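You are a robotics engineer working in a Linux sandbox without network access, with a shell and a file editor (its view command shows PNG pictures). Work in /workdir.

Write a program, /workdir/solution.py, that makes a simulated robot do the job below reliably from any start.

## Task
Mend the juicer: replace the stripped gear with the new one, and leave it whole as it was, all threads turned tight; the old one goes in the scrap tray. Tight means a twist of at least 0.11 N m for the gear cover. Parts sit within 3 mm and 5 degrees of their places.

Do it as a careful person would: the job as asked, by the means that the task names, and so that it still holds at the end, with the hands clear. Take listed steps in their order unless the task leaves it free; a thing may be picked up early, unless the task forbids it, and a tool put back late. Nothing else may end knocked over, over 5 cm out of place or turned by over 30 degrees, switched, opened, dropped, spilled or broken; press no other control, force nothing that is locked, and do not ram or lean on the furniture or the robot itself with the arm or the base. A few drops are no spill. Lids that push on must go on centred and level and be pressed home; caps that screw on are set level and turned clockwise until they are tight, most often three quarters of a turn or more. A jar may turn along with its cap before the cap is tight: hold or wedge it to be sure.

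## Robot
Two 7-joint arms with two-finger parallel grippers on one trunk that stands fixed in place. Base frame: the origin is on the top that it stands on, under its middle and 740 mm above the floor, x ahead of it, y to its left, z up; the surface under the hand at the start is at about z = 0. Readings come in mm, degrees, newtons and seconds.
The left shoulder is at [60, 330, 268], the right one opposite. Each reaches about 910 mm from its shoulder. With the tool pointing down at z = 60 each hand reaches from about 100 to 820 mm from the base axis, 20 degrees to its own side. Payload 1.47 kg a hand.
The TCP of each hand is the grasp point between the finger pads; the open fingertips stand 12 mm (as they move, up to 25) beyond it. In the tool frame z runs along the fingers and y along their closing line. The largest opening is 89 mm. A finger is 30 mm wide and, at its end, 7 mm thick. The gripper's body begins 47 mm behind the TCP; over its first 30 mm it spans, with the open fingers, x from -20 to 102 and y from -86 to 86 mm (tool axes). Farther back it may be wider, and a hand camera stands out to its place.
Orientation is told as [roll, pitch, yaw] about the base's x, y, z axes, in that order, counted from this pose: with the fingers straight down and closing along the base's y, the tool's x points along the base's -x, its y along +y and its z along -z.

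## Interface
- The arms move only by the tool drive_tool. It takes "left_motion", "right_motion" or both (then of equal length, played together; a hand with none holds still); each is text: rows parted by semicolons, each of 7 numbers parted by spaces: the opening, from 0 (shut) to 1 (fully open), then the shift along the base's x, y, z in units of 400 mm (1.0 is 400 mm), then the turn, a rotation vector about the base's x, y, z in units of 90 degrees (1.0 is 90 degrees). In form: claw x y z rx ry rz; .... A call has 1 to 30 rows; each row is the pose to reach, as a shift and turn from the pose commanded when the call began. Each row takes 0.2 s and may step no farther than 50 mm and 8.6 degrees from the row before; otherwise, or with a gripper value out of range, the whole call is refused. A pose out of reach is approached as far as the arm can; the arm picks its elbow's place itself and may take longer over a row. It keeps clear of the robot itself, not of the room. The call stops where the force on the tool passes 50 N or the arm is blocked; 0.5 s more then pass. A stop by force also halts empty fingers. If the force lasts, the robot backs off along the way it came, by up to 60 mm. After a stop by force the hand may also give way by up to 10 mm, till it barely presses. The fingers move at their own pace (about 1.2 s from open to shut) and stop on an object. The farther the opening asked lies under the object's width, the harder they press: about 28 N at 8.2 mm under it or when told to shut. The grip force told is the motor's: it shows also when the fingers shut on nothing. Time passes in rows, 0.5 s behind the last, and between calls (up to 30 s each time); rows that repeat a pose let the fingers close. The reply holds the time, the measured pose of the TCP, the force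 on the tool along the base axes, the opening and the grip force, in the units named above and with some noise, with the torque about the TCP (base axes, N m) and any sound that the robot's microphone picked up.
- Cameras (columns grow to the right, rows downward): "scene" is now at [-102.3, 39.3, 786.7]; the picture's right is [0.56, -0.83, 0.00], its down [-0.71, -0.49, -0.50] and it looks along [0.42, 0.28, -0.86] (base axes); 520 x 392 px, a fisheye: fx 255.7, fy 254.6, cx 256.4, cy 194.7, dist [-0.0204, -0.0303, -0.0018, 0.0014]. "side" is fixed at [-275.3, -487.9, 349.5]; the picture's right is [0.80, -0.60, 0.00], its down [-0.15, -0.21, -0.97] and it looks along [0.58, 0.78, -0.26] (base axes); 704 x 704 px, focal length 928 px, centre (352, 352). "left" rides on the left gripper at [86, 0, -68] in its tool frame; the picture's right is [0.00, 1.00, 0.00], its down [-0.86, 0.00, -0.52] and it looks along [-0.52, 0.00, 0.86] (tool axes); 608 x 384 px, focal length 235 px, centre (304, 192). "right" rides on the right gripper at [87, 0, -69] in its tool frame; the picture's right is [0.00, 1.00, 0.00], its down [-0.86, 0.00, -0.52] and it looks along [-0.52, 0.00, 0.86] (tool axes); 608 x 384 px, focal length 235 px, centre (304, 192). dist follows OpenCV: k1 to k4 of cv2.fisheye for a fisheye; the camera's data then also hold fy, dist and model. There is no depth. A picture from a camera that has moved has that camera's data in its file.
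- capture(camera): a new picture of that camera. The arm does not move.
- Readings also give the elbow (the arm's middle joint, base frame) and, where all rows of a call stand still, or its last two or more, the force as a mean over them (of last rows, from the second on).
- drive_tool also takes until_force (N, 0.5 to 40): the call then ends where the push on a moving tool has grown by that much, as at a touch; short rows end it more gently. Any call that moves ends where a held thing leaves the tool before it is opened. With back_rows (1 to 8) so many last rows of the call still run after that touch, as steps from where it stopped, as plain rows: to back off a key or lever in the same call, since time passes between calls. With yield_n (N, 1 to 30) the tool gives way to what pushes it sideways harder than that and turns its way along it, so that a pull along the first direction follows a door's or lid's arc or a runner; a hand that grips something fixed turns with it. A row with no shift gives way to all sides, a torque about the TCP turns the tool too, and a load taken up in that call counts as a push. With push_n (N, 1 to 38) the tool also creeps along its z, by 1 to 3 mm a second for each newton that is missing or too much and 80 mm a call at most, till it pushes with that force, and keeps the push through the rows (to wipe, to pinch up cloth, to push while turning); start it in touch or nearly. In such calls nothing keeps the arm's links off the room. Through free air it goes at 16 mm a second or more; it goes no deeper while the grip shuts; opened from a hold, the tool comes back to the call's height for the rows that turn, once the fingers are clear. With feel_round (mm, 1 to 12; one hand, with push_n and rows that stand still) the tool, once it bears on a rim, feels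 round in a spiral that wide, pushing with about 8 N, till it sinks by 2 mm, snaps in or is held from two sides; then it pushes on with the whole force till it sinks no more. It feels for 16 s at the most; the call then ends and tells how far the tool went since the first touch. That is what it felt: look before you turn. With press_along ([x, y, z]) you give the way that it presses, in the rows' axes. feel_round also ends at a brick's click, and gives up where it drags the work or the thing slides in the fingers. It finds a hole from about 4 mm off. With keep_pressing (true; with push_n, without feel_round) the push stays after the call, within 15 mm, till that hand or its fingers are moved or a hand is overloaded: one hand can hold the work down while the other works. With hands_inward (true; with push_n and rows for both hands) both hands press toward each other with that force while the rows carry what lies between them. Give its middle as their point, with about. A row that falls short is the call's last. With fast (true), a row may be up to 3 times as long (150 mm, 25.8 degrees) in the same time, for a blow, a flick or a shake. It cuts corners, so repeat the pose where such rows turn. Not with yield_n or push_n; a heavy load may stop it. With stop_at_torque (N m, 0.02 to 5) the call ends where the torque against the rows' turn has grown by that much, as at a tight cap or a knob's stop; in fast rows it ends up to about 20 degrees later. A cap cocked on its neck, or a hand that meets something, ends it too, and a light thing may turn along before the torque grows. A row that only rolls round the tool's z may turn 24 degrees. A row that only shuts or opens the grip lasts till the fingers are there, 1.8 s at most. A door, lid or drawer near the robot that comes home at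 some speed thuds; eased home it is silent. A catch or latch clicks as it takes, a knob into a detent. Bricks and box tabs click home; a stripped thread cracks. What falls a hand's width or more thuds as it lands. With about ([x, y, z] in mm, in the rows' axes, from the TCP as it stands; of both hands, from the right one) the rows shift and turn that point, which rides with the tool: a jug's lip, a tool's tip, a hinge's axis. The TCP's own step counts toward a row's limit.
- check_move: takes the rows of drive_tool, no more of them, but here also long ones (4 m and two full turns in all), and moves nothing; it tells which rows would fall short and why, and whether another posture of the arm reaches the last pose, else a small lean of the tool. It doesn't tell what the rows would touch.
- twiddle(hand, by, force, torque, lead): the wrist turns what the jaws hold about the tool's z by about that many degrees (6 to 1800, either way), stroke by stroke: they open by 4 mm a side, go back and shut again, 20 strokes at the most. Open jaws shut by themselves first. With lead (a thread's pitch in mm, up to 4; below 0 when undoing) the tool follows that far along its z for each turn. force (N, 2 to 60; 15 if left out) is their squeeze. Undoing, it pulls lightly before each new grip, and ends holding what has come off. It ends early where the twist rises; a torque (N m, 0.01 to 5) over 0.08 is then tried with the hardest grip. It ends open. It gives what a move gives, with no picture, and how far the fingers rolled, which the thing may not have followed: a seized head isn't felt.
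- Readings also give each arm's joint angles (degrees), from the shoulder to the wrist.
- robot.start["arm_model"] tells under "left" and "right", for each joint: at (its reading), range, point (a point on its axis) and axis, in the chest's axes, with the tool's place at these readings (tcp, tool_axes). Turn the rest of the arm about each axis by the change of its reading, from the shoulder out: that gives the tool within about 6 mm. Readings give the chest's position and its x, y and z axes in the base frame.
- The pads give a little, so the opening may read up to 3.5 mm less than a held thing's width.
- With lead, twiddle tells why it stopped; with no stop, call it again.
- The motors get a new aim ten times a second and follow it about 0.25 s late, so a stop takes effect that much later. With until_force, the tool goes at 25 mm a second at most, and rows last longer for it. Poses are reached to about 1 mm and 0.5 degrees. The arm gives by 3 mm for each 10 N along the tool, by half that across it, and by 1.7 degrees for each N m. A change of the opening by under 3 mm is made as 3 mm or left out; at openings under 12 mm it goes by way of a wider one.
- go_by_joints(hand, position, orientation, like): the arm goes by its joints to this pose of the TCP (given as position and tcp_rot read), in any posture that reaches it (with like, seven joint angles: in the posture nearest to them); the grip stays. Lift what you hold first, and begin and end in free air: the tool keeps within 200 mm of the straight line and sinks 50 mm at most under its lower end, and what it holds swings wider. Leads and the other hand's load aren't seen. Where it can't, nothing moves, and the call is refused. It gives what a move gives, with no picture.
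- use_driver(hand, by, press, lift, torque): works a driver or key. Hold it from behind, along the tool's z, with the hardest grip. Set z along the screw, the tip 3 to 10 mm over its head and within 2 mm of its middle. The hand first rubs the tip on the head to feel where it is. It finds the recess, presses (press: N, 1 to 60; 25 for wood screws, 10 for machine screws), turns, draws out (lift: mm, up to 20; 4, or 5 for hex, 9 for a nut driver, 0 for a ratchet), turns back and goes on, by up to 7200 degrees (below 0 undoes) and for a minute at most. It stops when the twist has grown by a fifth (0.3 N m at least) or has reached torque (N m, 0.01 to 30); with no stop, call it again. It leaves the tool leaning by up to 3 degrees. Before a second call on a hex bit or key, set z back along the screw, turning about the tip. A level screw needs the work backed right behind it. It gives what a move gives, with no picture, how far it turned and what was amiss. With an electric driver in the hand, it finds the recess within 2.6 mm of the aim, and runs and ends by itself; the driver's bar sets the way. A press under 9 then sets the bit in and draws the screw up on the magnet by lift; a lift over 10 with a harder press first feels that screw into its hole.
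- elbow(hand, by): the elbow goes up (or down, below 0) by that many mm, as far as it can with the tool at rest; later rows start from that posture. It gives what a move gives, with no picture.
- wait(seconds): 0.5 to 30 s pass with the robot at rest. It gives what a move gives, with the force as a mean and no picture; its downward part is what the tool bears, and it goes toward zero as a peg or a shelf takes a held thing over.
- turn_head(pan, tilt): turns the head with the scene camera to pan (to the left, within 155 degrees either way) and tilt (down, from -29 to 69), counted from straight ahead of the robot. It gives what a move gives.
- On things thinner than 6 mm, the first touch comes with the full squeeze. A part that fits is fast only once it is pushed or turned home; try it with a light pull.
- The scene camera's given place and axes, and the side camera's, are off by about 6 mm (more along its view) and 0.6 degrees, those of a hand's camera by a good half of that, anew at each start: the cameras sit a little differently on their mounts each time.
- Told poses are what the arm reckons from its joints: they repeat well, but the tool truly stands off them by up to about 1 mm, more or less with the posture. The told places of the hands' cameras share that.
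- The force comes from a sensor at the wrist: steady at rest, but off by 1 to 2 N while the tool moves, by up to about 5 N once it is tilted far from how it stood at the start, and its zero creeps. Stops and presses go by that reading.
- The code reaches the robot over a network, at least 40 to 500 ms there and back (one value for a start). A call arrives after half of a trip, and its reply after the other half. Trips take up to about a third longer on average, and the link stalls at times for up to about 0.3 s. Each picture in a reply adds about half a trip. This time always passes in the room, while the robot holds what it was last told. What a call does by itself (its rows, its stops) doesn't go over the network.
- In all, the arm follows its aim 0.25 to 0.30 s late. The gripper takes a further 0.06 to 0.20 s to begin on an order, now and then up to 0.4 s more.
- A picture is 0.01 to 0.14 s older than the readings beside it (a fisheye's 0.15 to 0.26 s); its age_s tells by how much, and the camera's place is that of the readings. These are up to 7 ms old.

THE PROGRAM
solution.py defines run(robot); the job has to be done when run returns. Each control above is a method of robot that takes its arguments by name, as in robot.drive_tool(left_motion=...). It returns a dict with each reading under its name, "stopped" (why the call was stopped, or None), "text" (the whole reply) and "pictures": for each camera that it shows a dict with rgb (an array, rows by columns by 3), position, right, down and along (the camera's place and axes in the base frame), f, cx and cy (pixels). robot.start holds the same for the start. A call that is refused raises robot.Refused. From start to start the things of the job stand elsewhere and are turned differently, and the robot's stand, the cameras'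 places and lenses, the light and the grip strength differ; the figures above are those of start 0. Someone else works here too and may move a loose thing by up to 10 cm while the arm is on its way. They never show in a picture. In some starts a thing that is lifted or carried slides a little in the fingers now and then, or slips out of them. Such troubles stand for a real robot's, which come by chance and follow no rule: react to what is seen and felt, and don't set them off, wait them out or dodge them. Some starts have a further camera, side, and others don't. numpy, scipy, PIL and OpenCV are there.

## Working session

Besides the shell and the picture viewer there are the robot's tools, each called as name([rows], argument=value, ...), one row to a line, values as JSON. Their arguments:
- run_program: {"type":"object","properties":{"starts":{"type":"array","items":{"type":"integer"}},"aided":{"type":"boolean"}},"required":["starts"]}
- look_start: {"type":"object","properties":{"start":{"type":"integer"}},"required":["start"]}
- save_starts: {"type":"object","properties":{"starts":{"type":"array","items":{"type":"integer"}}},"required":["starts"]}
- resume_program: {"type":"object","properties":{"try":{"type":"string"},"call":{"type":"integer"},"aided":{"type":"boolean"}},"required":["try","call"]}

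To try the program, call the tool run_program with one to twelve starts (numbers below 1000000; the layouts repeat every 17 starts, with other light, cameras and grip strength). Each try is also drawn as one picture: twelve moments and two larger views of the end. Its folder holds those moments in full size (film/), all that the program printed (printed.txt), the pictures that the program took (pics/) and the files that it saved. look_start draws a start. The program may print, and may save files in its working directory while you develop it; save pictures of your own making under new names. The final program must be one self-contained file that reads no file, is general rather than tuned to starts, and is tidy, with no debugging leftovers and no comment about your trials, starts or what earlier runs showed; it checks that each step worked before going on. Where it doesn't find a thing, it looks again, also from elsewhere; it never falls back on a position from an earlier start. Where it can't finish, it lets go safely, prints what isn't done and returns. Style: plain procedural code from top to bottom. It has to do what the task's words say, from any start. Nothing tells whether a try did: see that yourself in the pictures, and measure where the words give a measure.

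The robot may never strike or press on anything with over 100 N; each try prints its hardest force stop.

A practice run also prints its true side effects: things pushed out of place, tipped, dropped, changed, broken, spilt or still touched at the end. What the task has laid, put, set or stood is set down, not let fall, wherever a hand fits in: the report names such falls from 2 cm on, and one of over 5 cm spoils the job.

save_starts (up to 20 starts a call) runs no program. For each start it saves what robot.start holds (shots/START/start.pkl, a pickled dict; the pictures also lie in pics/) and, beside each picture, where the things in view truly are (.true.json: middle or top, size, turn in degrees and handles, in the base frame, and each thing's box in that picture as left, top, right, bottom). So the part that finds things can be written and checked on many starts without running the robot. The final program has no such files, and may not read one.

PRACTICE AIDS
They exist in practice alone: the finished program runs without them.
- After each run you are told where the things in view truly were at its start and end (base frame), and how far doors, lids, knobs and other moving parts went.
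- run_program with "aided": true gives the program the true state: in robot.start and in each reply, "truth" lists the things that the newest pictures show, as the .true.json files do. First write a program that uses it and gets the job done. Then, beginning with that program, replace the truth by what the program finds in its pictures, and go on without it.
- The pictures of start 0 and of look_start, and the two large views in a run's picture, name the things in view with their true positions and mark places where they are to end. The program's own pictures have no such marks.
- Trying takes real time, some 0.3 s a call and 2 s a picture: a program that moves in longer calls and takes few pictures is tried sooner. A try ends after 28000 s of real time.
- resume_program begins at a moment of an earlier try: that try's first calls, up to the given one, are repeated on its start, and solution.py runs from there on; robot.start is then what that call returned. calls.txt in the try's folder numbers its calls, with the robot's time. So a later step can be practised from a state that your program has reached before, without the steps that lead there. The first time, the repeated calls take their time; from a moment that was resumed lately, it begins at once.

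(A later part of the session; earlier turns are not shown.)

```bash
cd /workdir && cat build.sh && wc -l src/*.py dev/hooks.py && cat src/00_head.py src/10_motion.py src/20_vision.py
```

```text
#!/bin/bash
cd /workdir; cat src/*.py > solution.py; [ "$1" = final ] || cat dev/hooks.py >> solution.py; python -m pyflakes solution.py 2>/dev/null | head; python -c "import ast;ast.parse(open('solution.py').read())"; wc -l solution.py
   86 src/00_head.py
  148 src/10_motion.py
  200 src/20_vision.py
  220 src/30_room.py
  238 src/40_finding.py
  496 src/50_job.py
   77 dev/hooks.py
 1465 total
"""Mends the juicer: takes it apart, swaps the stripped gear for the new one and builds it up again.

Lengths are in mm, angles in degrees, places in the robot's base frame. A part's place is that of its
foot: the middle of its underside.
"""
import cv2
import numpy as np
from scipy import ndimage
from scipy.optimize import least_squares
from scipy.spatial.transform import Rotation

# seat: height of the foot on the juicer; slack: how far over it a touch still counts as home.
# grip: height of the TCP over the foot. opening and width: the fingers before and after they shut.
# patch: colour, radius and height of the part seen from above. shape: contours as (sign, rings); each is
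# the outline of its rings (radius, height), lighter (1) or darker (-1) than what lies around, or either (0).
PARTS = {
    'base': dict(radius=68, height=81, seat=0, opening=22, patch=('grey', 64, 45),
                 shape=[(1, [(67.6, 3), (68, 12), (65, 45), (59.5, 62), (54.5, 67)]), (-1, [(52.1, 66.6)])]),
    'old gear': dict(radius=17, height=19, seat=62, grip=31, opening=22, width=13.3, patch=('yellow', 16, 8)),
    'new gear': dict(radius=17, height=19, seat=62, slack=9, grip=31, opening=22, width=13.3,
                     patch=('white', 16, 8)),
    'drive gear': dict(radius=27, height=104, seat=70, slack=6, grip=62, opening=36, width=12, patch=('dark', 26, 6),
                       shape=[(0, [(27.3, 2), (27.3, 7)]), (-1, [(5.6, 14), (5.6, 98), (3, 104)])]),
    'cover': dict(radius=59, height=49, seat=62, slack=10, grip=64, opening=54, width=38.7, patch=('grey', 59, 20),
                  shape=[(0, [(59.1, 25.8)]), (-1, [(6.8, 49)])]),
    'jug': dict(radius=62, height=72, seat=89, slack=12, grip=45, opening=36, width=10.8, patch=('orange', 61, 66),
                shape=[(0, [(61.5, 52), (61.4, 71.8)]), (-1, [(57.2, 70.8)])]),
    'cone': dict(radius=27, height=52, seat=139, slack=10, grip=28, opening=70, width=54, patch=('grey', 27, 18),
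                 shape=[(0, [(27.4, 1), (27.1, 16), (23.7, 28), (16.6, 40), (7.8, 49), (1, 52)])]),
    'tray': dict(radius=72, height=25, patch=('red', 55, 14)),
}
SMALL_GEARS = ('old gear', 'new gear')
ASSEMBLY = ('new gear', 'drive gear', 'cover', 'jug', 'cone')
BORE_HEIGHT = 18.6          # of a small gear's top
PIN_RADIUS = 34.0           # from the juicer's axis to the small gear's pin, over which the jug's handle belongs
PINION_ANGLE = 37.3         # round the juicer's axis from that pin to the motor's pinion
HANDLE_LINE = ((72, 41), (77, 41), (82, 40), (87, 38), (91, 35), (94, 30), (95, 24))
HANDLE_GRIP = 86.0          # from the jug's axis to where its handle is held
COVER_GRIP = 128.5          # lowest TCP at the cover's knob that keeps the palm off the shaft
THREAD_LEAD = 3.0
THREAD_TURN = 540.0
TIGHT = 0.11                # N m
TRAY_FLOOR = 4.0

FULL_OPENING = 88.8
SHOULDER = {'left': np.array([60.0, 330.0, 0.0]), 'right': np.array([60.0, -330.0, 0.0])}
INWARD = {'left': -1, 'right': 1}
LOOKOUTS = ((35, 420, 0), (5, 400, -45), (60, 450, 45), (-25, 400, 0))      # the arm's swing and reach, the head's pan
LEVELS = (0, 30, 55, 85, 120, 165, 220, 280)
CELL = 5.0

NOW = {}        # the robot, its newest readings and the hand at work
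AIM = {}        # for each hand: the commanded place, orientation, unwound yaw and opening
MOUNT = {}      # for each camera: its offset and turn on its mount
ROOM = {}       # what is known of the free space over the table
PLACES = {}     # for each thing: where its foot was last seen or put
BUILT = []      # the parts that sit on the juicer, from the base up
HELD = {}       # the part in the hand and its foot in tool axes
JOB = {}        # how far the work has come


class Trouble(Exception):
    """A step did not work."""


def wrap(angle):
    return (angle + 180) % 360 - 180


def heading(angle):
    return np.array([np.cos(np.radians(angle)), np.sin(np.radians(angle)), 0.0])


def bearing(start, end):
    offset = np.asarray(end) - start
    return np.degrees(np.arctan2(offset[..., 1], offset[..., 0]))


def apart(one, other):
    return np.linalg.norm((np.asarray(one) - other)[..., :2], axis=-1)


def at_height(place, z):
    return np.array([place[0], place[1], z], float)


# ---------------------------------------------------------------- arms

def order(control, **arguments):
    """Calls a control of the robot and keeps its readings."""
    try:
        reply = getattr(NOW['robot'], control)(**arguments)
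    except NOW['robot'].Refused as refusal:
        raise Trouble('the robot refused a move: %s' % refusal)
    NOW.update({key: value for key, value in reply.items() if key.startswith(('left_', 'right_', 'head'))})
    return reply


def orientation(roll, pitch, yaw):
    return Rotation.from_euler('xyz', [roll, pitch, yaw], degrees=True).as_matrix() @ np.diag([-1.0, 1.0, -1.0])


def tool_pose(hand):
    return np.array(NOW[hand + '_position'], float), orientation(*NOW[hand + '_tcp_rot'])


def fingertip(opening):
    """How far the fingertips stand beyond the TCP."""
    return np.sqrt(55 ** 2 - (opening / 2 - 9) ** 2) - 30


def trust_readings(hand, share=1.0):
    """Moves the hand's commanded pose, as this program reckons it, toward the measured one."""
    aim = AIM[hand]
    place, turn = tool_pose(hand)
    slip = Rotation.from_matrix(turn @ aim['turn'].T).as_rotvec()
    aim['place'] = aim['place'] + share * (place - aim['place'])
    aim['turn'] = Rotation.from_rotvec(share * slip).as_matrix() @ aim['turn']
    aim['yaw'] += share * wrap(NOW[hand + '_tcp_rot'][2] - aim['yaw'])


def wrist_angle(hand, place, yaw):
    """About where the last joint stands with the tool at this place and yaw."""
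    swing = wrap(bearing(SHOULDER[hand], place) - bearing(SHOULDER[hand], AIM[hand]['place']))
    return wrap(INWARD[hand] * NOW[hand + '_joint angles'][6] + swing - yaw + AIM[hand]['yaw'])


def unwound(hand, place, yaw):
    """The same yaw, counted so that the wrist gets there within its range."""
    swing = wrap(bearing(SHOULDER[hand], place) - bearing(SHOULDER[hand], AIM[hand]['place']))
    return AIM[hand]['yaw'] + INWARD[hand] * NOW[hand + '_joint angles'][6] + swing - wrist_angle(hand, place, yaw)


def steps_through(hand, stops, pace, turn_pace):
    """Cuts the way through these (place, yaw) into steps of at most that many mm and degrees."""
    place, yaw = AIM[hand]['place'], AIM[hand]['yaw']
    steps = []
    for next_place, next_yaw in stops:
        count = int(np.ceil(max(np.linalg.norm(next_place - place) / pace, abs(next_yaw - yaw) / turn_pace) - 0.01))
        steps += [(place + (next_place - place) * i / count, yaw + (next_yaw - yaw) * i / count)
                  for i in range(1, count + 1)]
        place, yaw = next_place, next_yaw
    return steps or [(place, yaw)]


def motion_rows(hand, steps, opening):
    aim = AIM[hand]
    rows = []
    for place, yaw in steps:
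        turn = Rotation.from_matrix(orientation(0, 0, yaw) @ aim['turn'].T).as_rotvec(degrees=True)
        numbers = np.r_[min(opening / FULL_OPENING, 1), (place - aim['place']) / 400, turn / 90]
        rows.append(' '.join('%.5f' % number for number in numbers))
    return {hand + '_motion': '; '.join(rows)}


def drive(stops, opening=None, pace=35.0, turn_pace=7.5, settle=1, **options):
    """Moves the working hand through these (place, yaw), fingers down. Gives why it stopped short, or None."""
    hand = NOW['hand']
    aim = AIM[hand]
    aim['opening'] = aim['opening'] if opening is None else opening
    steps = steps_through(hand, stops, pace, turn_pace)
    steps += steps[-1:] * settle
    while steps:
        count = min(len(steps), 30)
        while abs(steps[count - 1][1] - aim['yaw']) > 175:
            count -= 1
        reply = order('drive_tool', **motion_rows(hand, steps[:count], aim['opening']), **options)
        (place, yaw), steps = steps[count - 1], steps[count:]
        reached = tool_pose(hand)[0]
        short = 'out of reach' in reply['text'] and (
            np.linalg.norm(reached - place) > 3 or abs(wrap(NOW[hand + '_tcp_rot'][2] - yaw)) > 3)
        if reply['stopped'] and 'until_force' in options:
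            aim.update(place=at_height(place, reached[2]), turn=orientation(0, 0, yaw), yaw=yaw)
            if apart(reached, place) > 3:
                trust_readings(hand)
        elif reply['stopped'] or short or 'feel_round' in options:
            trust_readings(hand)
        else:
            aim.update(place=place, turn=orientation(0, 0, yaw), yaw=yaw)
            if 'push_n' in options:
                aim['place'] = at_height(place, reached[2])
            trust_readings(hand, 0.25)
        if reply['stopped'] or short:
            return reply['stopped'] or 'out of reach'
    return None


def set_height(z, **options):
    aim = AIM[NOW['hand']]
    return drive([(at_height(aim['place'], z), aim['yaw'])], **options)


def feel_down(z, pace=2.5, force=3.0):
    """Lowers the hand to z, or till it touches something. Gives why it stopped, or None."""
    return set_height(z, pace=pace, until_force=force, settle=0)


def set_fingers(opening):
    set_height(AIM[NOW['hand']]['place'][2], opening=opening)
    return NOW[NOW['hand'] + '_width']


def hand_height():
    return NOW[NOW['hand'] + '_position'][2]


def first_refused(stops, opening):
    """The number of the first of these stops that the arm would not get to, or None."""
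    hand = NOW['hand']
    steps = steps_through(hand, stops, 1e4, 80)
    aim = AIM[hand]
    rows = ['%.4f %.5f %.5f %.5f 0 0 %.5f' % (min(opening / FULL_OPENING, 1), *(place - aim['place']) / 400,
                                              (yaw - aim['yaw']) / 90) for place, yaw in steps]
    text = order('check_move', **{hand + '_motion': '; '.join(rows)})['text']
    if 'fall short' not in text:
        return None
    row = int(text.split('row ')[1].replace(',', ' ').split()[0])
    return next((i for i in range(len(stops)) if len(steps_through(hand, stops[:i + 1], 1e4, 80)) >= row), 0)


def go_to_posture(hand, joints):
    """Brings an arm into a posture by its joints."""
    model = NOW['arm_model'][hand]
    place, turn = np.array(model['tcp'], float), np.array(model['tool_axes'], float).T
    for i in reversed(range(7)):
        axis = np.array(model['axis'][i]) / np.linalg.norm(model['axis'][i])
        swing = Rotation.from_rotvec(axis * (joints[i] - model['at'][i]), degrees=True).as_matrix()
        place, turn = model['point'][i] + swing @ (place - model['point'][i]), swing @ turn
    angles = Rotation.from_matrix(turn @ orientation(0, 0, 0)).as_euler('xyz', degrees=True)
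    order('go_by_joints', hand=hand, position=(place + NOW['chest position']).tolist(),
          orientation=angles.tolist(), like=[float(angle) for angle in joints])
    trust_readings(hand)


# ---------------------------------------------------------------- pictures

def make_view(picture, camera):
    """A picture with its camera's pose, its colours sorted into kinds and the fingers blanked."""
    u, _, vt = np.linalg.svd(np.array([picture['right'], picture['down'], picture['along']], float))
    rgb = np.asarray(picture['rgb'], np.float32)
    view = dict(picture, camera=camera, rgb=rgb, axes=u @ vt, at=np.array(picture['position'], float))
    view['clear'] = np.ones(rgb.shape[:2], np.uint8)
    if camera != 'scene':
        opening = NOW[camera + '_width']
        tip = fingertip(opening)
        for side in (-1, 1):
            corners = [(x, side * (opening / 2 + y), z) for x in (-18, 18)
                       for y, z in ((-2, tip + 3), (11, tip + 3), (-2, -30), (22, -20), (55, -47))]
            place, turn = tool_pose(camera)
            blank(view, place + np.array(corners) @ turn.T)
        view['clear'][-14:] = 0
    sort_colours(view)
    return view


def blank(view, points):
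    """Marks what lies behind the convex body with these corners as not seen."""
    pixels = np.clip(project(view, points), -2000, 2000).astype(np.int32)
    cv2.fillConvexPoly(view['clear'], cv2.convexHull(pixels), 0)


def sort_colours(view):
    """Colours are judged against the table's own, which takes out the light and the camera's cast."""
    smooth = cv2.GaussianBlur(view['rgb'], (0, 0), 1.0)
    logs = np.log(smooth + 4)
    tint = np.dstack([logs[..., 1] - logs[..., 0], logs[..., 1] - logs[..., 2], logs.mean(2)])
    lit = smooth[..., 1] > 16
    green = (tint[..., 0] + tint[..., 1]) / 2
    likely = (smooth[..., 1] > 30) & (tint[..., 0] > -0.12) & (abs(tint[..., 0] - tint[..., 1]) < 0.35)
    level = np.percentile(green[likely], 92) if likely.any() else 0.15
    for _ in range(4):
        cloth = likely & (abs(green - level) < 0.04)
        level = green[cloth].mean() if cloth.any() else level
    table = np.median(tint[cloth], axis=0) if cloth.any() else np.array([0.1, 0.2, 4.5])
    red, blue, light = np.moveaxis(tint - table, 2, 0)
    bare = lit & (red + blue > -0.11) & (red > -0.09) & (red < 0.16) & (blue < 0.16)
    grey = ~bare & (abs(red + 0.14) < 0.17) & (abs(blue + 0.08) < 0.2)
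    view['tint'] = np.dstack([red, blue, light])  #DEV
    view['is'] = {'table': bare, 'orange': lit & (red < -0.32) & (blue > 0.2),
                  'red': lit & (red < -0.5) & (blue < 0.2), 'yellow': lit & (red < -0.2) & (blue > 0.14),
                  'grey': grey, 'white': grey & (light > 0.1), 'dark': ~bare & (light < 0.15) & (red > -0.35)}


def project(view, points, mount=None):
    """Pixels of points in the base frame; mount is the camera's offset and turn on its mount."""
    mount = MOUNT[view['camera']] if mount is None else mount
    local = ((points - view['at']) @ view['axes'].T - mount[:3]) @ cv2.Rodrigues(np.radians(mount[3:]))[0]
    depth = np.maximum(local[..., 2], 1.0)
    x, y = local[..., 0] / depth, local[..., 1] / depth
    if view.get('model') == 'fisheye':
        radius = np.hypot(x, y) + 1e-9
        angle = np.arctan(radius)
        scale = angle * (1 + sum(k * angle ** (2 * i + 2) for i, k in enumerate(view['dist']))) / radius
        scale = np.where(angle < 1.15, scale, 1e3)
        x, y = x * scale, y * scale
    pixels = np.stack([view['cx'] + view['f'] * x, view['cy'] + view.get('fy', view['f']) * y], -1) - 0.5
    return np.where(local[..., 2:] > 1.0, pixels, -1e4)


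def sample(image, pixels, method=cv2.INTER_LINEAR):
    """The image's values at a two-dimensional array of pixels; zero outside it."""
    pixels = np.clip(pixels, -1e4, 1e4).astype(np.float32)
    return cv2.remap(image.astype(np.float32), pixels[..., 0], pixels[..., 1], method)


def plane(centre, span, step, z):
    """A square grid of points on a level plane."""
    ticks = np.arange(-round(span / step), round(span / step) + 1) * step
    x, y = np.meshgrid(centre[0] + ticks, centre[1] + ticks, indexing='ij')
    return np.dstack([x, y, np.full(x.shape, float(z))])


def ring(radius, z, count=72):
    angles = np.linspace(0, 2 * np.pi, count, endpoint=False)
    return np.c_[radius * np.cos(angles), radius * np.sin(angles), np.full(count, float(z))]


def patches(view, colour, radius, z, centre, span, around=None):
    """Round patches of a colour on a level plane, best first, as (score, place).

    The score is the share of the colour inside, times the share of other colours (or of around) outside.
    """
    step = max(radius / 8, span / 220)
    grid = plane(centre, span + 1.6 * radius, step, z)
    pixels = project(view, grid)
    seen = sample(view['clear'], pixels)
    inner = sample(view['is'][colour], pixels) * seen
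    outer = seen - inner if around is None else sample(view['is'][around], pixels) * seen
    reach = np.linalg.norm(plane((0, 0), 1.6 * radius + 8, step, 0), axis=2)
    disc = (reach < 0.9 * radius) & (reach >= (0.55 * radius if colour == 'orange' else 0))
    band = (reach > 1.15 * radius + 2) & (reach < 1.5 * radius + 6)
    shares = []
    for layer, kernel in ((inner, disc), (outer, band)):
        kernel = (kernel / kernel.sum()).astype(np.float32)
        shares.append(cv2.filter2D(layer, -1, kernel) / np.maximum(cv2.filter2D(seen, -1, kernel), 0.6))
    score = cv2.GaussianBlur(shares[0] * shares[1], (0, 0), 1.5)
    score[np.linalg.norm(grid[..., :2] - centre[:2], axis=2) > span] = 0
    peaks = (score == ndimage.maximum_filter(score, int(2 * radius / step) | 1)) & (score > 0.2)
    return sorted(zip(score[peaks], grid[peaks]), key=lambda peak: -peak[0])


def outline(view, shape, foot):
    """Points on a part's visible contours (from its foot), their outward normals in the picture, and signs."""
    points, normals, signs = [], [], []
    for sign, rings in shape:
        body = np.vstack([ring(*each) for each in rings])
        pixels = project(view, foot + body)
        hull = cv2.convexHull(pixels.astype(np.float32), returnPoints=False)[:, 0]
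        hull = np.r_[hull, hull[0]]
        sides = np.diff(pixels[hull], axis=0)
        lengths = np.linalg.norm(sides, axis=1) + 1e-9
        walked = np.r_[0, np.cumsum(lengths)]
        count = int(np.clip(walked[-1] / 3, 12, 110))
        stops = (np.arange(count) + 0.5) / count * walked[-1]
        side = np.searchsorted(walked, stops) - 1
        share = ((stops - walked[side]) / lengths[side])[:, None]
        points.append(body[hull[side]] * (1 - share) + body[hull[side + 1]] * share)
        normals.append(np.c_[sides[side, 1], -sides[side, 0]] / lengths[side, None])
        signs.append(np.full(count, sign))
    return np.vstack(points), np.vstack(normals), np.concatenate(signs)


def edge_strength(view, pixels, normals, signs):
    """How strongly the picture changes along the normals: darker outward for sign 1, lighter for -1."""
    if 'slopes' not in view:
        smooth = np.sqrt(cv2.GaussianBlur(view['rgb'], (0, 0), 0.7) + 6)
        view['slopes'] = [cv2.Sobel(smooth, cv2.CV_32F, 1 - axis, axis, ksize=1) for axis in (0, 1)]
    change = sum(sample(view['slopes'][axis], pixels, cv2.INTER_CUBIC) * normals[:, None, None, axis]
                 for axis in (0, 1))
    signed = -change.mean(2) * signs[:, None]
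    either = np.sqrt((change ** 2).mean(2))
    return np.where(signs[:, None] == 0, either, np.maximum(signed, 0))


def edge_points(view, shape, foot, reach, mount=None):
    """The picture's edges near a part's contours: model points, normals, edge pixels, and how many were sought."""
    points, normals, signs = outline(view, shape, foot)
    pixels = project(view, foot + points, mount)
    offsets = np.arange(-reach - 0.5, reach + 0.51, 0.25)
    probes = pixels[:, None] + normals[:, None] * offsets[None, :, None]
    seen = sample(view['clear'], probes).min(1) > 0.99
    strength = edge_strength(view, probes, normals, signs)
    best = strength.argmax(1)
    good = seen & (best > 0) & (best < len(offsets) - 1) & (strength.max(1) > 0.15)
    before, at, after = (strength[good, best[good] + k] for k in (-1, 0, 1))
    shift = offsets[best[good]] + 0.125 * (before - after) / np.minimum(before - 2 * at + after, -1e-6)
    edges = pixels[good] + normals[good] * shift[:, None]
    return points[good], normals[good], edges, max(seen.sum(), 0.5 * len(seen))


def misfit(view, foot, edges, mount=None):
    points, normals, pixels, _ = edges
    return ((project(view, foot + points, mount) - pixels) * normals).sum(1)


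def fit_part(view, shape, foot, span=10.0, rise=0.0):
    """Fits a part's contours near a place, its height within about rise: (share of the contour found, foot)."""
    points, normals, signs = outline(view, shape, foot)
    best = -1
    for lift in np.arange(-(rise // 3), rise // 3 + 1) * 3:
        places = plane(foot, span, max(0.8, span / 14), foot[2] + lift).reshape(-1, 3)
        pixels = project(view, places[None] + points[:, None])
        support = np.tanh(edge_strength(view, pixels, normals, signs) / 0.8) * sample(view['clear'], pixels)
        if support.mean(0).max() > best:
            best, found = support.mean(0).max(), places[support.mean(0).argmax()]
    give = np.array([0.01, 0.01, 1 / max(rise, 0.01)])
    for reach in (2.5, 1.5):
        edges = edge_points(view, shape, found, reach)
        if len(edges[0]) < 12:
            return 0.0, found
        found = least_squares(lambda place: np.r_[misfit(view, place, edges), (place - foot) * give],
                              found, loss='soft_l1', f_scale=0.3).x
    return (abs(misfit(view, found, edges)) < 0.9).sum() / edges[3], found


def find_bore(view, foot, span):
    """Looks for the dark bore in a small gear's top: (how much darker it is than all round it, the gear's foot)."""
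    grid = plane(foot, span + 4, 0.25, foot[2] + BORE_HEIGHT)
    light = np.log(sample(cv2.GaussianBlur(view['rgb'].mean(2), (0, 0), 0.6), project(view, grid)) + 5)
    reach = np.linalg.norm(plane((0, 0), 4, 0.25, 0), axis=2)
    core, rim = reach < 1.5, abs(reach - 3.5) < 0.2
    inside = cv2.filter2D(light, -1, core / core.sum())
    depth = np.where(apart(grid, foot) < span, cv2.erode(light, rim.astype(np.uint8)) - inside, -1)
    near = apart(grid, grid.reshape(-1, 3)[depth.argmax()]) < 3
    weights = np.maximum(np.percentile(light[near], 60) - light, 0) * near + 1e-9 * near
    return depth.max(), at_height((grid * weights[..., None]).sum((0, 1)) / weights.sum(), foot[2])


def fit_gear(view, foot, span):
    """Fits a small gear near a place: (share of its rim that stands out, foot)."""
    depth, foot = find_bore(view, foot, span)
    inner, outer = (np.log(sample(view['rgb'], project(view, foot + ring(radius, z))[None])[0] + 5)
                    for radius, z in ((13, 6), (21, 3)))
    return (abs(inner - outer).max(1) > 0.15).mean() * (depth > 0.06), foot
```

```bash
cd /workdir && cat src/30_room.py src/40_finding.py
```

```text
# ---------------------------------------------------------------- free space

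def carve(view):
    """Nothing stands in a line of sight that ends on bare table: that bounds the height of things under it."""
    bare = cv2.morphologyEx(view['is']['table'] * view['clear'], cv2.MORPH_OPEN, np.ones((3, 3), np.uint8))
    pieces, _ = ndimage.label(bare)
    bare = bare * (np.bincount(pieces.ravel())[pieces] > 400)
    for z in LEVELS[:-1]:
        if z < view['at'][2] - 20:
            free = sample(bare, project(view, ROOM['grid'] + [0, 0, z])) > 0.99
            ROOM['top'][free] = np.minimum(ROOM['top'][free], z)
    ROOM.pop('gaps', None)


def signed_distance(free):
    inside, outside = (cv2.distanceTransform(side.astype(np.uint8), cv2.DIST_L2, 5) for side in (free, ~free))
    return np.clip(inside - outside, -200, 200) * CELL


def room_gaps():
    """For each level, the distance to things that may be taller; last, the distance to the table's edge."""
    if 'gaps' not in ROOM:
        top = ROOM['top']
        pieces, count = ndimage.label(top == 0)
        large = np.flatnonzero(np.bincount(pieces.ravel())[1:] * CELL ** 2 > 15000) + 1
        table = np.zeros(top.shape, np.uint8)
        if len(large):
            corners = np.argwhere(np.isin(pieces, large))[:, ::-1].astype(np.int32)
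            cv2.fillConvexPoly(table, cv2.convexHull(corners), 1)
        known = table == 0
        for place, radius in ROOM['known']:
            known |= apart(ROOM['grid'], place) < radius
        layers = [(top == 0) & (table > 0)] + [(top <= z) | known for z in LEVELS[1:]] + [table > 0]
        ROOM['gaps'] = np.array([signed_distance(layer) for layer in layers])
    return ROOM['gaps']


def gap_at(layer, points):
    cells = np.round((points[..., :2] - ROOM['grid'][0, 0, :2]) / CELL).astype(int).clip(0, len(ROOM['grid']) - 1)
    return room_gaps()[layer, cells[..., 0], cells[..., 1]]


def clearance(points, ignore=()):
    """The level distance from points to the nearest thing that may reach up to them."""
    gap = gap_at(np.searchsorted(LEVELS, points[..., 2], 'right').clip(1, len(LEVELS)) - 1, points)
    posts = [(place, PARTS[name]['radius'], place[2] + PARTS[name]['height'] + 10)
             for name, place in PLACES.items() if name not in ignore and name != HELD.get('name')]
    if 'handle' in JOB and 'jug' in PLACES and 'jug' not in ignore and HELD.get('name') != 'jug':
        posts.append((PLACES['jug'] + HANDLE_GRIP * heading(JOB['handle']), 18, PLACES['jug'][2] + 60))
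    pan = heading(NOW['head pan, tilt'][0])
    posts += [(np.zeros(3), 50, 75), (55 * pan, 32, 110), (-75 * pan, 40, 110), (-15 * pan, 35, np.inf)]
    posts += [(shoulder, 70, np.inf) for shoulder in SHOULDER.values()]
    for place, radius, top in posts:
        gap = np.where(points[..., 2] < top, np.minimum(gap, apart(points, place) - radius), gap)
    return gap


def hand_discs(places, yaws, opening):
    """The underside of the hand, and of what it holds, at these poses: middles of level discs, and radii."""
    discs = [(0, 0, -47, 50), (55, 0, -47, 25), (82, 0, -47, 25)]
    for side in (-1, 1):
        discs += [(0, side * (opening / 2 + 3), fingertip(opening), 17), (0, side * (opening / 2 + 24), -15, 20)]
    if HELD:
        discs.append((*HELD['foot'], PARTS[HELD['name']]['radius']))
    x, y, z, radii = np.array(discs, float).T
    cos, sin = np.cos(np.radians(yaws))[..., None], np.sin(np.radians(yaws))[..., None]
    offsets = np.stack(np.broadcast_arrays(-x * cos - y * sin, y * cos - x * sin, -z), -1)
    return places[..., None, :] + offsets, radii


def hand_clearance(places, yaws, opening, ignore=()):
    middles, radii = hand_discs(places, yaws, opening)
    return (clearance(middles, ignore) - radii).min(-1)


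def pose_cost(places, yaws, opening, ignore=()):
    """How unfit these poses are: near things, over the table's edge (a wall may be there), or far round."""
    hand = NOW['hand']
    middles, radii = hand_discs(places, yaws, opening)
    near = np.maximum(25 - hand_clearance(places, yaws, opening, ignore), 0)
    over = np.maximum(20 - (gap_at(-1, middles) - radii).min(-1), 0)
    twist = abs(wrist_angle(hand, places, yaws))
    return near + near ** 2 / 10 + 0.4 * over + twist / 30 + np.maximum(twist - 140, 0)


def highest_reach(hand, place):
    return 21 + np.sqrt(max(640 ** 2 - (apart(place, SHOULDER[hand]) - 76) ** 2, 0))


def route(place, yaw, opening):
    """Stops that lead to a pose: up as far as needed to pass over things, across, and down."""
    hand = NOW['hand']
    here, yaw_here = AIM[hand]['place'], AIM[hand]['yaw']
    yaw = unwound(hand, place, yaw)
    shares = np.linspace(0, 1, 41)
    lowest = min(here[2], place[2])
    ceiling = max(lowest, min(highest_reach(hand, here), highest_reach(hand, place), 380))
    heights = np.arange(lowest, ceiling + 1, 8)
    starts, ends = (np.array([at_height(end, max(end[2], z)) for z in heights]) for end in (here, place))
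    ways = starts[:, None] + (ends - starts)[:, None] * shares[:, None]
    widest = max(opening, AIM[hand]['opening'])
    gaps = hand_clearance(ways, yaw_here + (yaw - yaw_here) * shares, widest).min(1)
    level = np.argmax(gaps >= min(12, gaps.max() - 2))
    return [(starts[level], yaw_here), (ends[level], yaw), (place, yaw)]


def hand_opening():
    return PARTS[HELD['name']]['width'] if HELD else AIM[NOW['hand']]['opening']


def travel(place, yaw, opening=None):
    """Brings the working hand to a pose, over whatever lies between."""
    stopped = drive(route(place, yaw, hand_opening() if opening is None else opening), opening)
    if stopped:
        raise Trouble('the hand was stopped on its way: ' + stopped)


def turning_cost(yaws, liked):
    turns = abs(wrap(yaws - liked))
    return turns / 25 + 3 * (turns > 1)


def choose_pose(options, over, opening, ignore=(), extra_cost=0.0):
    """The best of these (place, yaw) that the arm can come down to from that height, or None."""
    places, yaws = (np.array(column, float) for column in zip(*options))
    costs = pose_cost(places, yaws, opening, ignore) + extra_cost
    for _ in range(6):
        best = np.argmin(costs)
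        if not np.isfinite(costs[best]):
            break
        stops = route(at_height(places[best], over), yaws[best], opening)
        if first_refused(stops + [(places[best], stops[-1][1])], opening) is None:
            return places[best], yaws[best]
        costs[(apart(places, places[best]) < 60) & (abs(wrap(yaws - yaws[best])) < 25)] = np.inf
    return None


def clear_the_way(place):
    """Turns the head's foot away from a place near it, and draws the hand back into open space."""
    hand = NOW['hand']
    side = bearing(np.zeros(3), place)
    if apart(place, np.zeros(3)) < 220 and abs(wrap(side - NOW['head pan, tilt'][0])) < 65:
        order('turn_head', pan=float(side - np.sign(side) * 75), tilt=60.0)
    middle = (at_height(place, 0) + SHOULDER[hand] + 420 * heading(INWARD[hand] * 40)) / 2
    middle = at_height(middle, max(hand_height(), 260))
    drive(route(middle, bearing(SHOULDER[hand], middle) + 180, hand_opening()))


def reach_pose(options, over, opening, ignore=(), extra_cost=0.0):
    """Like choose_pose, but makes room if there is no way at first."""
    pose = choose_pose(options, over, opening, ignore, extra_cost)
    if pose is None:
        clear_the_way(options[0][0])
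        pose = choose_pose(options, over, opening, ignore, extra_cost)
    if pose is None:
        raise Trouble('the hand cannot get there')
    return pose


def hand_place(foot, yaw):
    """Where the TCP has to be for the held part's foot to be at this place."""
    return foot - orientation(0, 0, yaw) @ HELD['foot']


def free_spots(name):
    """Poses that set the held part down on bare table, and what speaks against each."""
    hand, part = NOW['hand'], PARTS[name]
    feet = ROOM['grid'][::3, ::3].reshape(-1, 3)
    room = clearance(feet) - part['radius']
    for other, space in (('base', 85), ('new gear', 55), ('old gear', 55), ('tray', 75)):
        if other in PLACES and other != name:
            room = np.minimum(room, apart(feet, PLACES[other]) - space - part['radius'])
    hands = SHOULDER if name in SMALL_GEARS or hand != JOB['main hand'] else [hand]
    reach = np.array([apart(feet, SHOULDER[each]) for each in hands])
    feet, room = (column[(room > 6) & (reach > 260).all(0) & (reach < 640).all(0) & (feet[:, 0] > 60)]
                  for column in (feet, room))
    if not len(feet):
        raise Trouble('no bare table in reach for the ' + name)
    here = AIM[hand]['place']
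    shares = np.linspace(0.15, 1, 18)[:, None]
    way = clearance(at_height(here, 190) + (feet - at_height(here, 0))[:, None] * shares, list(PLACES)).min(1)
    costs = (1.5 * np.maximum(30 - room, 0) + apart(feet, PLACES['base']) / 12
             + 0.6 * np.maximum(part['radius'] + 45 - way, 0) + 0.2 * np.maximum(130 - gap_at(-1, feet), 0))
    options, extra = [], []
    for i in np.argsort(costs)[:250]:
        for yaw in AIM[hand]['yaw'] + np.arange(-150, 181, 30):
            place = hand_place(feet[i], yaw)
            if 250 < apart(place, SHOULDER[hand]) < 640:
                options.append((place + [0, 0, 0.5], yaw))
                extra.append(costs[i] + abs(wrap(yaw - AIM[hand]['yaw'])) / 20)
    return options, np.array(extra)


def park(hand):
    """Lifts an arm high to its own side and turns its shoulder's housing away from the work."""
    working, NOW['hand'] = NOW.get('hand'), hand
    outward = -INWARD[hand] * bearing(SHOULDER[hand], AIM[hand]['place'])
    high = at_height(SHOULDER[hand] + 340 * heading(-INWARD[hand] * outward), 580)
    aim = AIM[hand]
    drive([(at_height(aim['place'], max(aim['place'][2], min(380, highest_reach(hand, aim['place'])))), aim['yaw']),
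           (high, aim['yaw'])], pace=45)
    swings = np.arange(outward, 76, 5)
    tips = np.array([SHOULDER[hand] + 350 * heading(-INWARD[hand] * swing) for swing in swings]).reshape(-1, 3)
    outward = max(swings[(gap_at(-1, tips) > 90) | (swings < 15)], default=outward)
    wrist = np.clip(NOW[hand + '_joint angles'][6], -160, 160)
    go_to_posture(hand, [-150, 5, min(150 - outward, 170), 52, 0, 128, wrist])
    NOW['hand'] = working


def change_hands():
    """Parks the working arm and brings the other one out."""
    park(NOW['hand'])
    hand = NOW['hand'] = 'left' if NOW['hand'] == 'right' else 'right'
    joints = NOW[hand + '_joint angles']
    go_to_posture(hand, [joints[0] + joints[2], -8, 0, 62, 0, 127, joints[6]])
    front = at_height(SHOULDER[hand] + 400 * heading(INWARD[hand] * 30), 380)
    yaw = unwound(hand, front, bearing(SHOULDER[hand], front) + 180)
    drive([(at_height(front, 540), yaw), (front, yaw)], pace=45)


# ---------------------------------------------------------------- finding things

def held_foot():
    place, turn = tool_pose(NOW['hand'])
    return place + turn @ HELD['foot']


def look(camera=None):
    """A new view from a camera; that of the working hand if none is named."""
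    camera = camera or NOW['hand']
    view = make_view(order('capture', camera=camera)['pictures'][camera], camera)
    if HELD and camera == NOW['hand']:
        part = PARTS[HELD['name']]
        blank(view, held_foot() + np.vstack([ring(part['radius'] + 8, z, 24) for z in (-8, part['height'])]))
    carve(view)
    return view


def colour_share(view, colour, points):
    """The share of these points, as far as they are seen, that have this colour."""
    pixels = project(view, points)[None]
    seen = sample(view['clear'], pixels)
    return (sample(view['is'][colour], pixels) * seen).sum() / max(seen.sum(), 1)


def sightings(view, name, foot_z, centre, span):
    """Places in a view that have the colour and size of a thing, best first, as (score, foot)."""
    colour, radius, z = PARTS[name]['patch']
    alone = foot_z < 40 and colour in ('white', 'grey', 'dark')
    found = patches(view, colour, radius, foot_z + z, centre, span, 'table' if alone else None)
    if name == 'jug' and 'cone' in BUILT:
        found = sorted(((score * (0.4 + colour_share(view, 'white', place + ring(10, 19))), place)
                        for score, place in found), key=lambda sighting: -sighting[0])
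    return [(score, at_height(place, foot_z)) for score, place in found
            if min(apart(place, shoulder) for shoulder in SHOULDER.values()) > 100]


def fit_upright(view, name, guess):
    """Fits a part that stands upright near a place: (share of its contour found, foot)."""
    if name in SMALL_GEARS:
        share, foot = fit_gear(view, guess, 12.0)
        return share - 0.15, foot
    share, foot = fit_part(view, PARTS[name]['shape'], guess, 12.0, 2.0 if MOUNT[view['camera']].any() else 9.0)
    return share, fit_part(view, PARTS[name]['shape'], at_height(foot, guess[2]), 3.0)[1]


def recognise(view, name, near, span=130.0, heights=None):
    """The foot of a part that stands upright within span of near, at its height or one of these; or None."""
    colour, radius, z = PARTS[name]['patch']
    best, found = 0.45, None
    for height in heights or [near[2]]:
        for guess in [at_height(near, height)] + [foot for _, foot in sightings(view, name, height, near, span)[:3]]:
            share, foot = fit_upright(view, name, guess)
            if share > best and colour_share(view, colour, foot + ring(0.72 * radius, z)) > 0.5:
                best, found = share, foot
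            if best > 0.7:
                break
    return found


def pin_direction(view, base):
    """The way from the open juicer's axis to the small gear's pin, told by the brass pinion beside it; or None."""
    found = [place for _, place in patches(view, 'yellow', 4.6, 65, base, 45) if abs(apart(place, base) - 33.4) < 3]
    if len(found) != 1:
        return None
    grid = plane(found[0], 7, 0.5, 65)
    brass = sample(view['is']['yellow'], project(view, grid)) * (apart(grid, found[0]) < 7)
    return bearing(base, (grid * brass[..., None]).sum((0, 1)) / brass.sum()) - PINION_ANGLE


def handle_direction(view, foot):
    """The way that the jug's handle points, or None."""
    angles = np.arange(0, 360, 0.5)
    bar = np.array([[heading(angle) * radius + [0, 0, z] for radius, z in HANDLE_LINE] for angle in angles])
    pixels = project(view, foot + bar)
    open_view = dict(view, clear=view['clear'].copy())
    blank(open_view, foot + np.vstack([ring(63, 51), ring(63, 73)]))
    seen = sample(open_view['clear'], pixels)
    share = (sample(view['is']['orange'], pixels) * seen).sum(1) / np.maximum(seen.sum(1), 3)
    share = ndimage.gaussian_filter1d(share, 2, mode='wrap')
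    narrow = share - (np.roll(share, 24) + np.roll(share, -24)) / 2
    peak = np.argmax(ndimage.uniform_filter1d(narrow, 9, mode='wrap'))
    if narrow[peak] < 0.45:
        return None
    around = np.arange(peak - 16, peak + 17)
    weights = np.maximum(share[around % len(angles)] - 0.3, 0)
    return wrap(0.5 * (around @ weights) / weights.sum())


def look_round():
    """Views from the next of some high places over the table."""
    hand = NOW['hand']
    swing, reach, pan = LOOKOUTS[ROOM['lookouts'] % len(LOOKOUTS)]
    ROOM['lookouts'] += 1
    place = at_height(SHOULDER[hand] + reach * heading(INWARD[hand] * swing), 380)
    if gap_at(-1, place) > 60 or swing > 0:
        drive(route(place, INWARD[hand] * swing + 180, hand_opening()))
    if ROOM['lookouts'] > 1:
        order('turn_head', pan=float(INWARD[hand] * pan), tilt=60.0)
    return [look('scene'), look()]


def search(name, foot_z, views):
    """Looks for a thing all over the table, in these views and then from other places. Gives its rough foot."""
    others = [other for other in PLACES if other != name and not (name in BUILT and other in BUILT)]
    for more in [views] + [None] * len(LOOKOUTS):
        found = [(score, foot) for view in more or look_round()
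                 for score, foot in sightings(view, name, foot_z, np.array([300.0, 0.0, 0.0]), 520)
                 if score > 0.57 and gap_at(-1, foot) > 0
                 and all(apart(foot, PLACES[other]) > 0.9 * PARTS[other]['radius'] for other in others)]
        if found:
            return max(found, key=lambda sighting: sighting[0])[1]
    raise Trouble('the %s is nowhere to be seen' % name)


def pile_of(name):
    """A part with all that stands in one pile with it."""
    return list(BUILT) if name in BUILT else [name]


def top_of(names):
    return max(PLACES[name][2] + PARTS[name]['height'] for name in names)


def look_height(name):
    """A height of the TCP from which a part is seen whole in front of the fingers."""
    return max(PLACES[name][2] + PARTS[name]['patch'][2] + 95, top_of(pile_of(name)) + 45, 160 if name in BUILT else 0)


def grip_height(name):
    return max(PLACES[name][2] + PARTS[name]['grip'], COVER_GRIP if name == 'cover' and name in BUILT else 0)


def note_place(name, foot):
    """Notes where a part was seen. If the juicer was shifted, all that is on it went along."""
    if name in BUILT and apart(foot, PLACES[name]) > 4:
        shift = at_height(foot - PLACES[name], 0)
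        for each in BUILT:
            PLACES[each] = PLACES[each] + shift
    PLACES[name] = foot


def hover_over(name):
    """Brings the hand over a part, turned so that it has room to come down round it."""
    foot, opening, over = PLACES[name], PARTS[name]['opening'], look_height(name)
    pile = pile_of(name)
    liked = ROOM['yaws'].get(pile[0], AIM[NOW['hand']]['yaw'])
    yaws = liked + np.arange(0, 360, 15)
    low = at_height(foot, over if name in ('base', 'jug') else grip_height(name))
    _, yaw = reach_pose([(low, yaw) for yaw in yaws], over, opening, pile, turning_cost(yaws, liked))
    ROOM['yaws'][pile[0]] = yaw
    travel(at_height(foot, over), yaw, opening)


def examine(name):
    """Goes over a part and fixes its place by the hand's camera. Gives the view."""
    hand = NOW['hand']
    for _ in range(4):
        hover_over(name)
        view = look()
        foot = recognise(view, name, PLACES[name])
        if foot is None:
            set_height(min(hand_height() + 110, highest_reach(hand, AIM[hand]['place'])))
            view, foot = None, recognise(look(), name, PLACES[name], 200)
        if foot is None:
            break
        note_place(name, foot)
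        if view and apart(foot, AIM[hand]['place']) < 20:
            return view
    raise Trouble('the %s is not where it was' % name)


def find_handle():
    """Looks straight down on the jug, if need be from several sides, to see which way its handle points."""
    hand, foot = NOW['hand'], PLACES['jug']
    for turn in (0, 70, -140, 210):
        yaw = AIM[hand]['yaw'] + turn
        place = foot + 60 * heading(yaw)
        drive(route(at_height(place, min(look_height('jug') + 60, highest_reach(hand, place))), yaw, hand_opening()))
        direction = handle_direction(look(), foot)
        if direction is not None:
            JOB['handle'] = direction
            return
    raise Trouble('the handle of the jug is not to be seen')


def landmarks(view, name, foot):
    """What a view shows of a part near a place, in the form of edge_points; None if it is not made out."""
    if name in SMALL_GEARS:
        share, seen = fit_gear(view, foot, 16.0)
        bore = np.tile([0.0, 0.0, BORE_HEIGHT], (20, 1))
        marks = bore, np.tile(np.eye(2), (10, 1)), project(view, seen + bore), len(bore)
    else:
        share, seen = fit_part(view, PARTS[name]['shape'], foot, 16.0, 9.0)
        marks = edge_points(view, PARTS[name]['shape'], seen, 2.0)
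    return marks if share > 0.5 else None


def views_round(name):
    """Views of a part from several sides and heights."""
    hand = NOW['hand']
    foot, yaw, low = PLACES[name], AIM[hand]['yaw'], look_height(name)
    high = min(low + 70, highest_reach(hand, foot) - 5)
    turns = [turn for turn in (-100, -70, -40, 0, 40, 70, 100)
             if turn == 0 or abs(wrist_angle(hand, foot, yaw) - turn) < 160
             and hand_clearance(at_height(foot, low), np.array(yaw + turn), 40, pile_of(name)) > 0]
    views = []
    for turn, z, aside in ((0, low, 0), (turns[0], low, 0), (turns[0] / 2, high, 35), (turns[-1] / 2, high, -35),
                           (turns[-1], low, 0)):
        drive([(at_height(foot + aside * heading(yaw + turn + 90), z), yaw + turn)])
        views.append(look())
    return views


def calibrate(name):
    """Finds how the hand's camera sits on its mount, from several views of one part."""
    hand = NOW['hand']
    give = np.r_[[0.2] * 3, [2.0] * 3, 0, 0]
    for _ in range(3):
        examine(name)
        views, z = views_round(name), PLACES[name][2]
        guess = np.r_[MOUNT[hand], PLACES[name][:2]]
        for _ in range(2):
            found = [(view, landmarks(view, name, at_height(guess[6:], z))) for view in views]
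            found = [(view, marks) for view, marks in found if marks is not None]
            guess = least_squares(lambda x: np.concatenate(
                [misfit(view, at_height(x[6:], z), marks, x[:6]) for view, marks in found] + [x * give]),
                guess, loss='soft_l1', f_scale=0.3).x
            MOUNT[hand] = guess[:6]
        foot = at_height(guess[6:], z)
        shares = [(abs(misfit(view, foot, marks)) < 0.9).sum() / marks[3] for view, marks in found]
        if len(shares) > 2 and min(shares) > 0.5:
            note_place(name, foot)
            return
        MOUNT[hand] = np.zeros(6)
    raise Trouble('the %s is not made out well enough from close by' % name)
```

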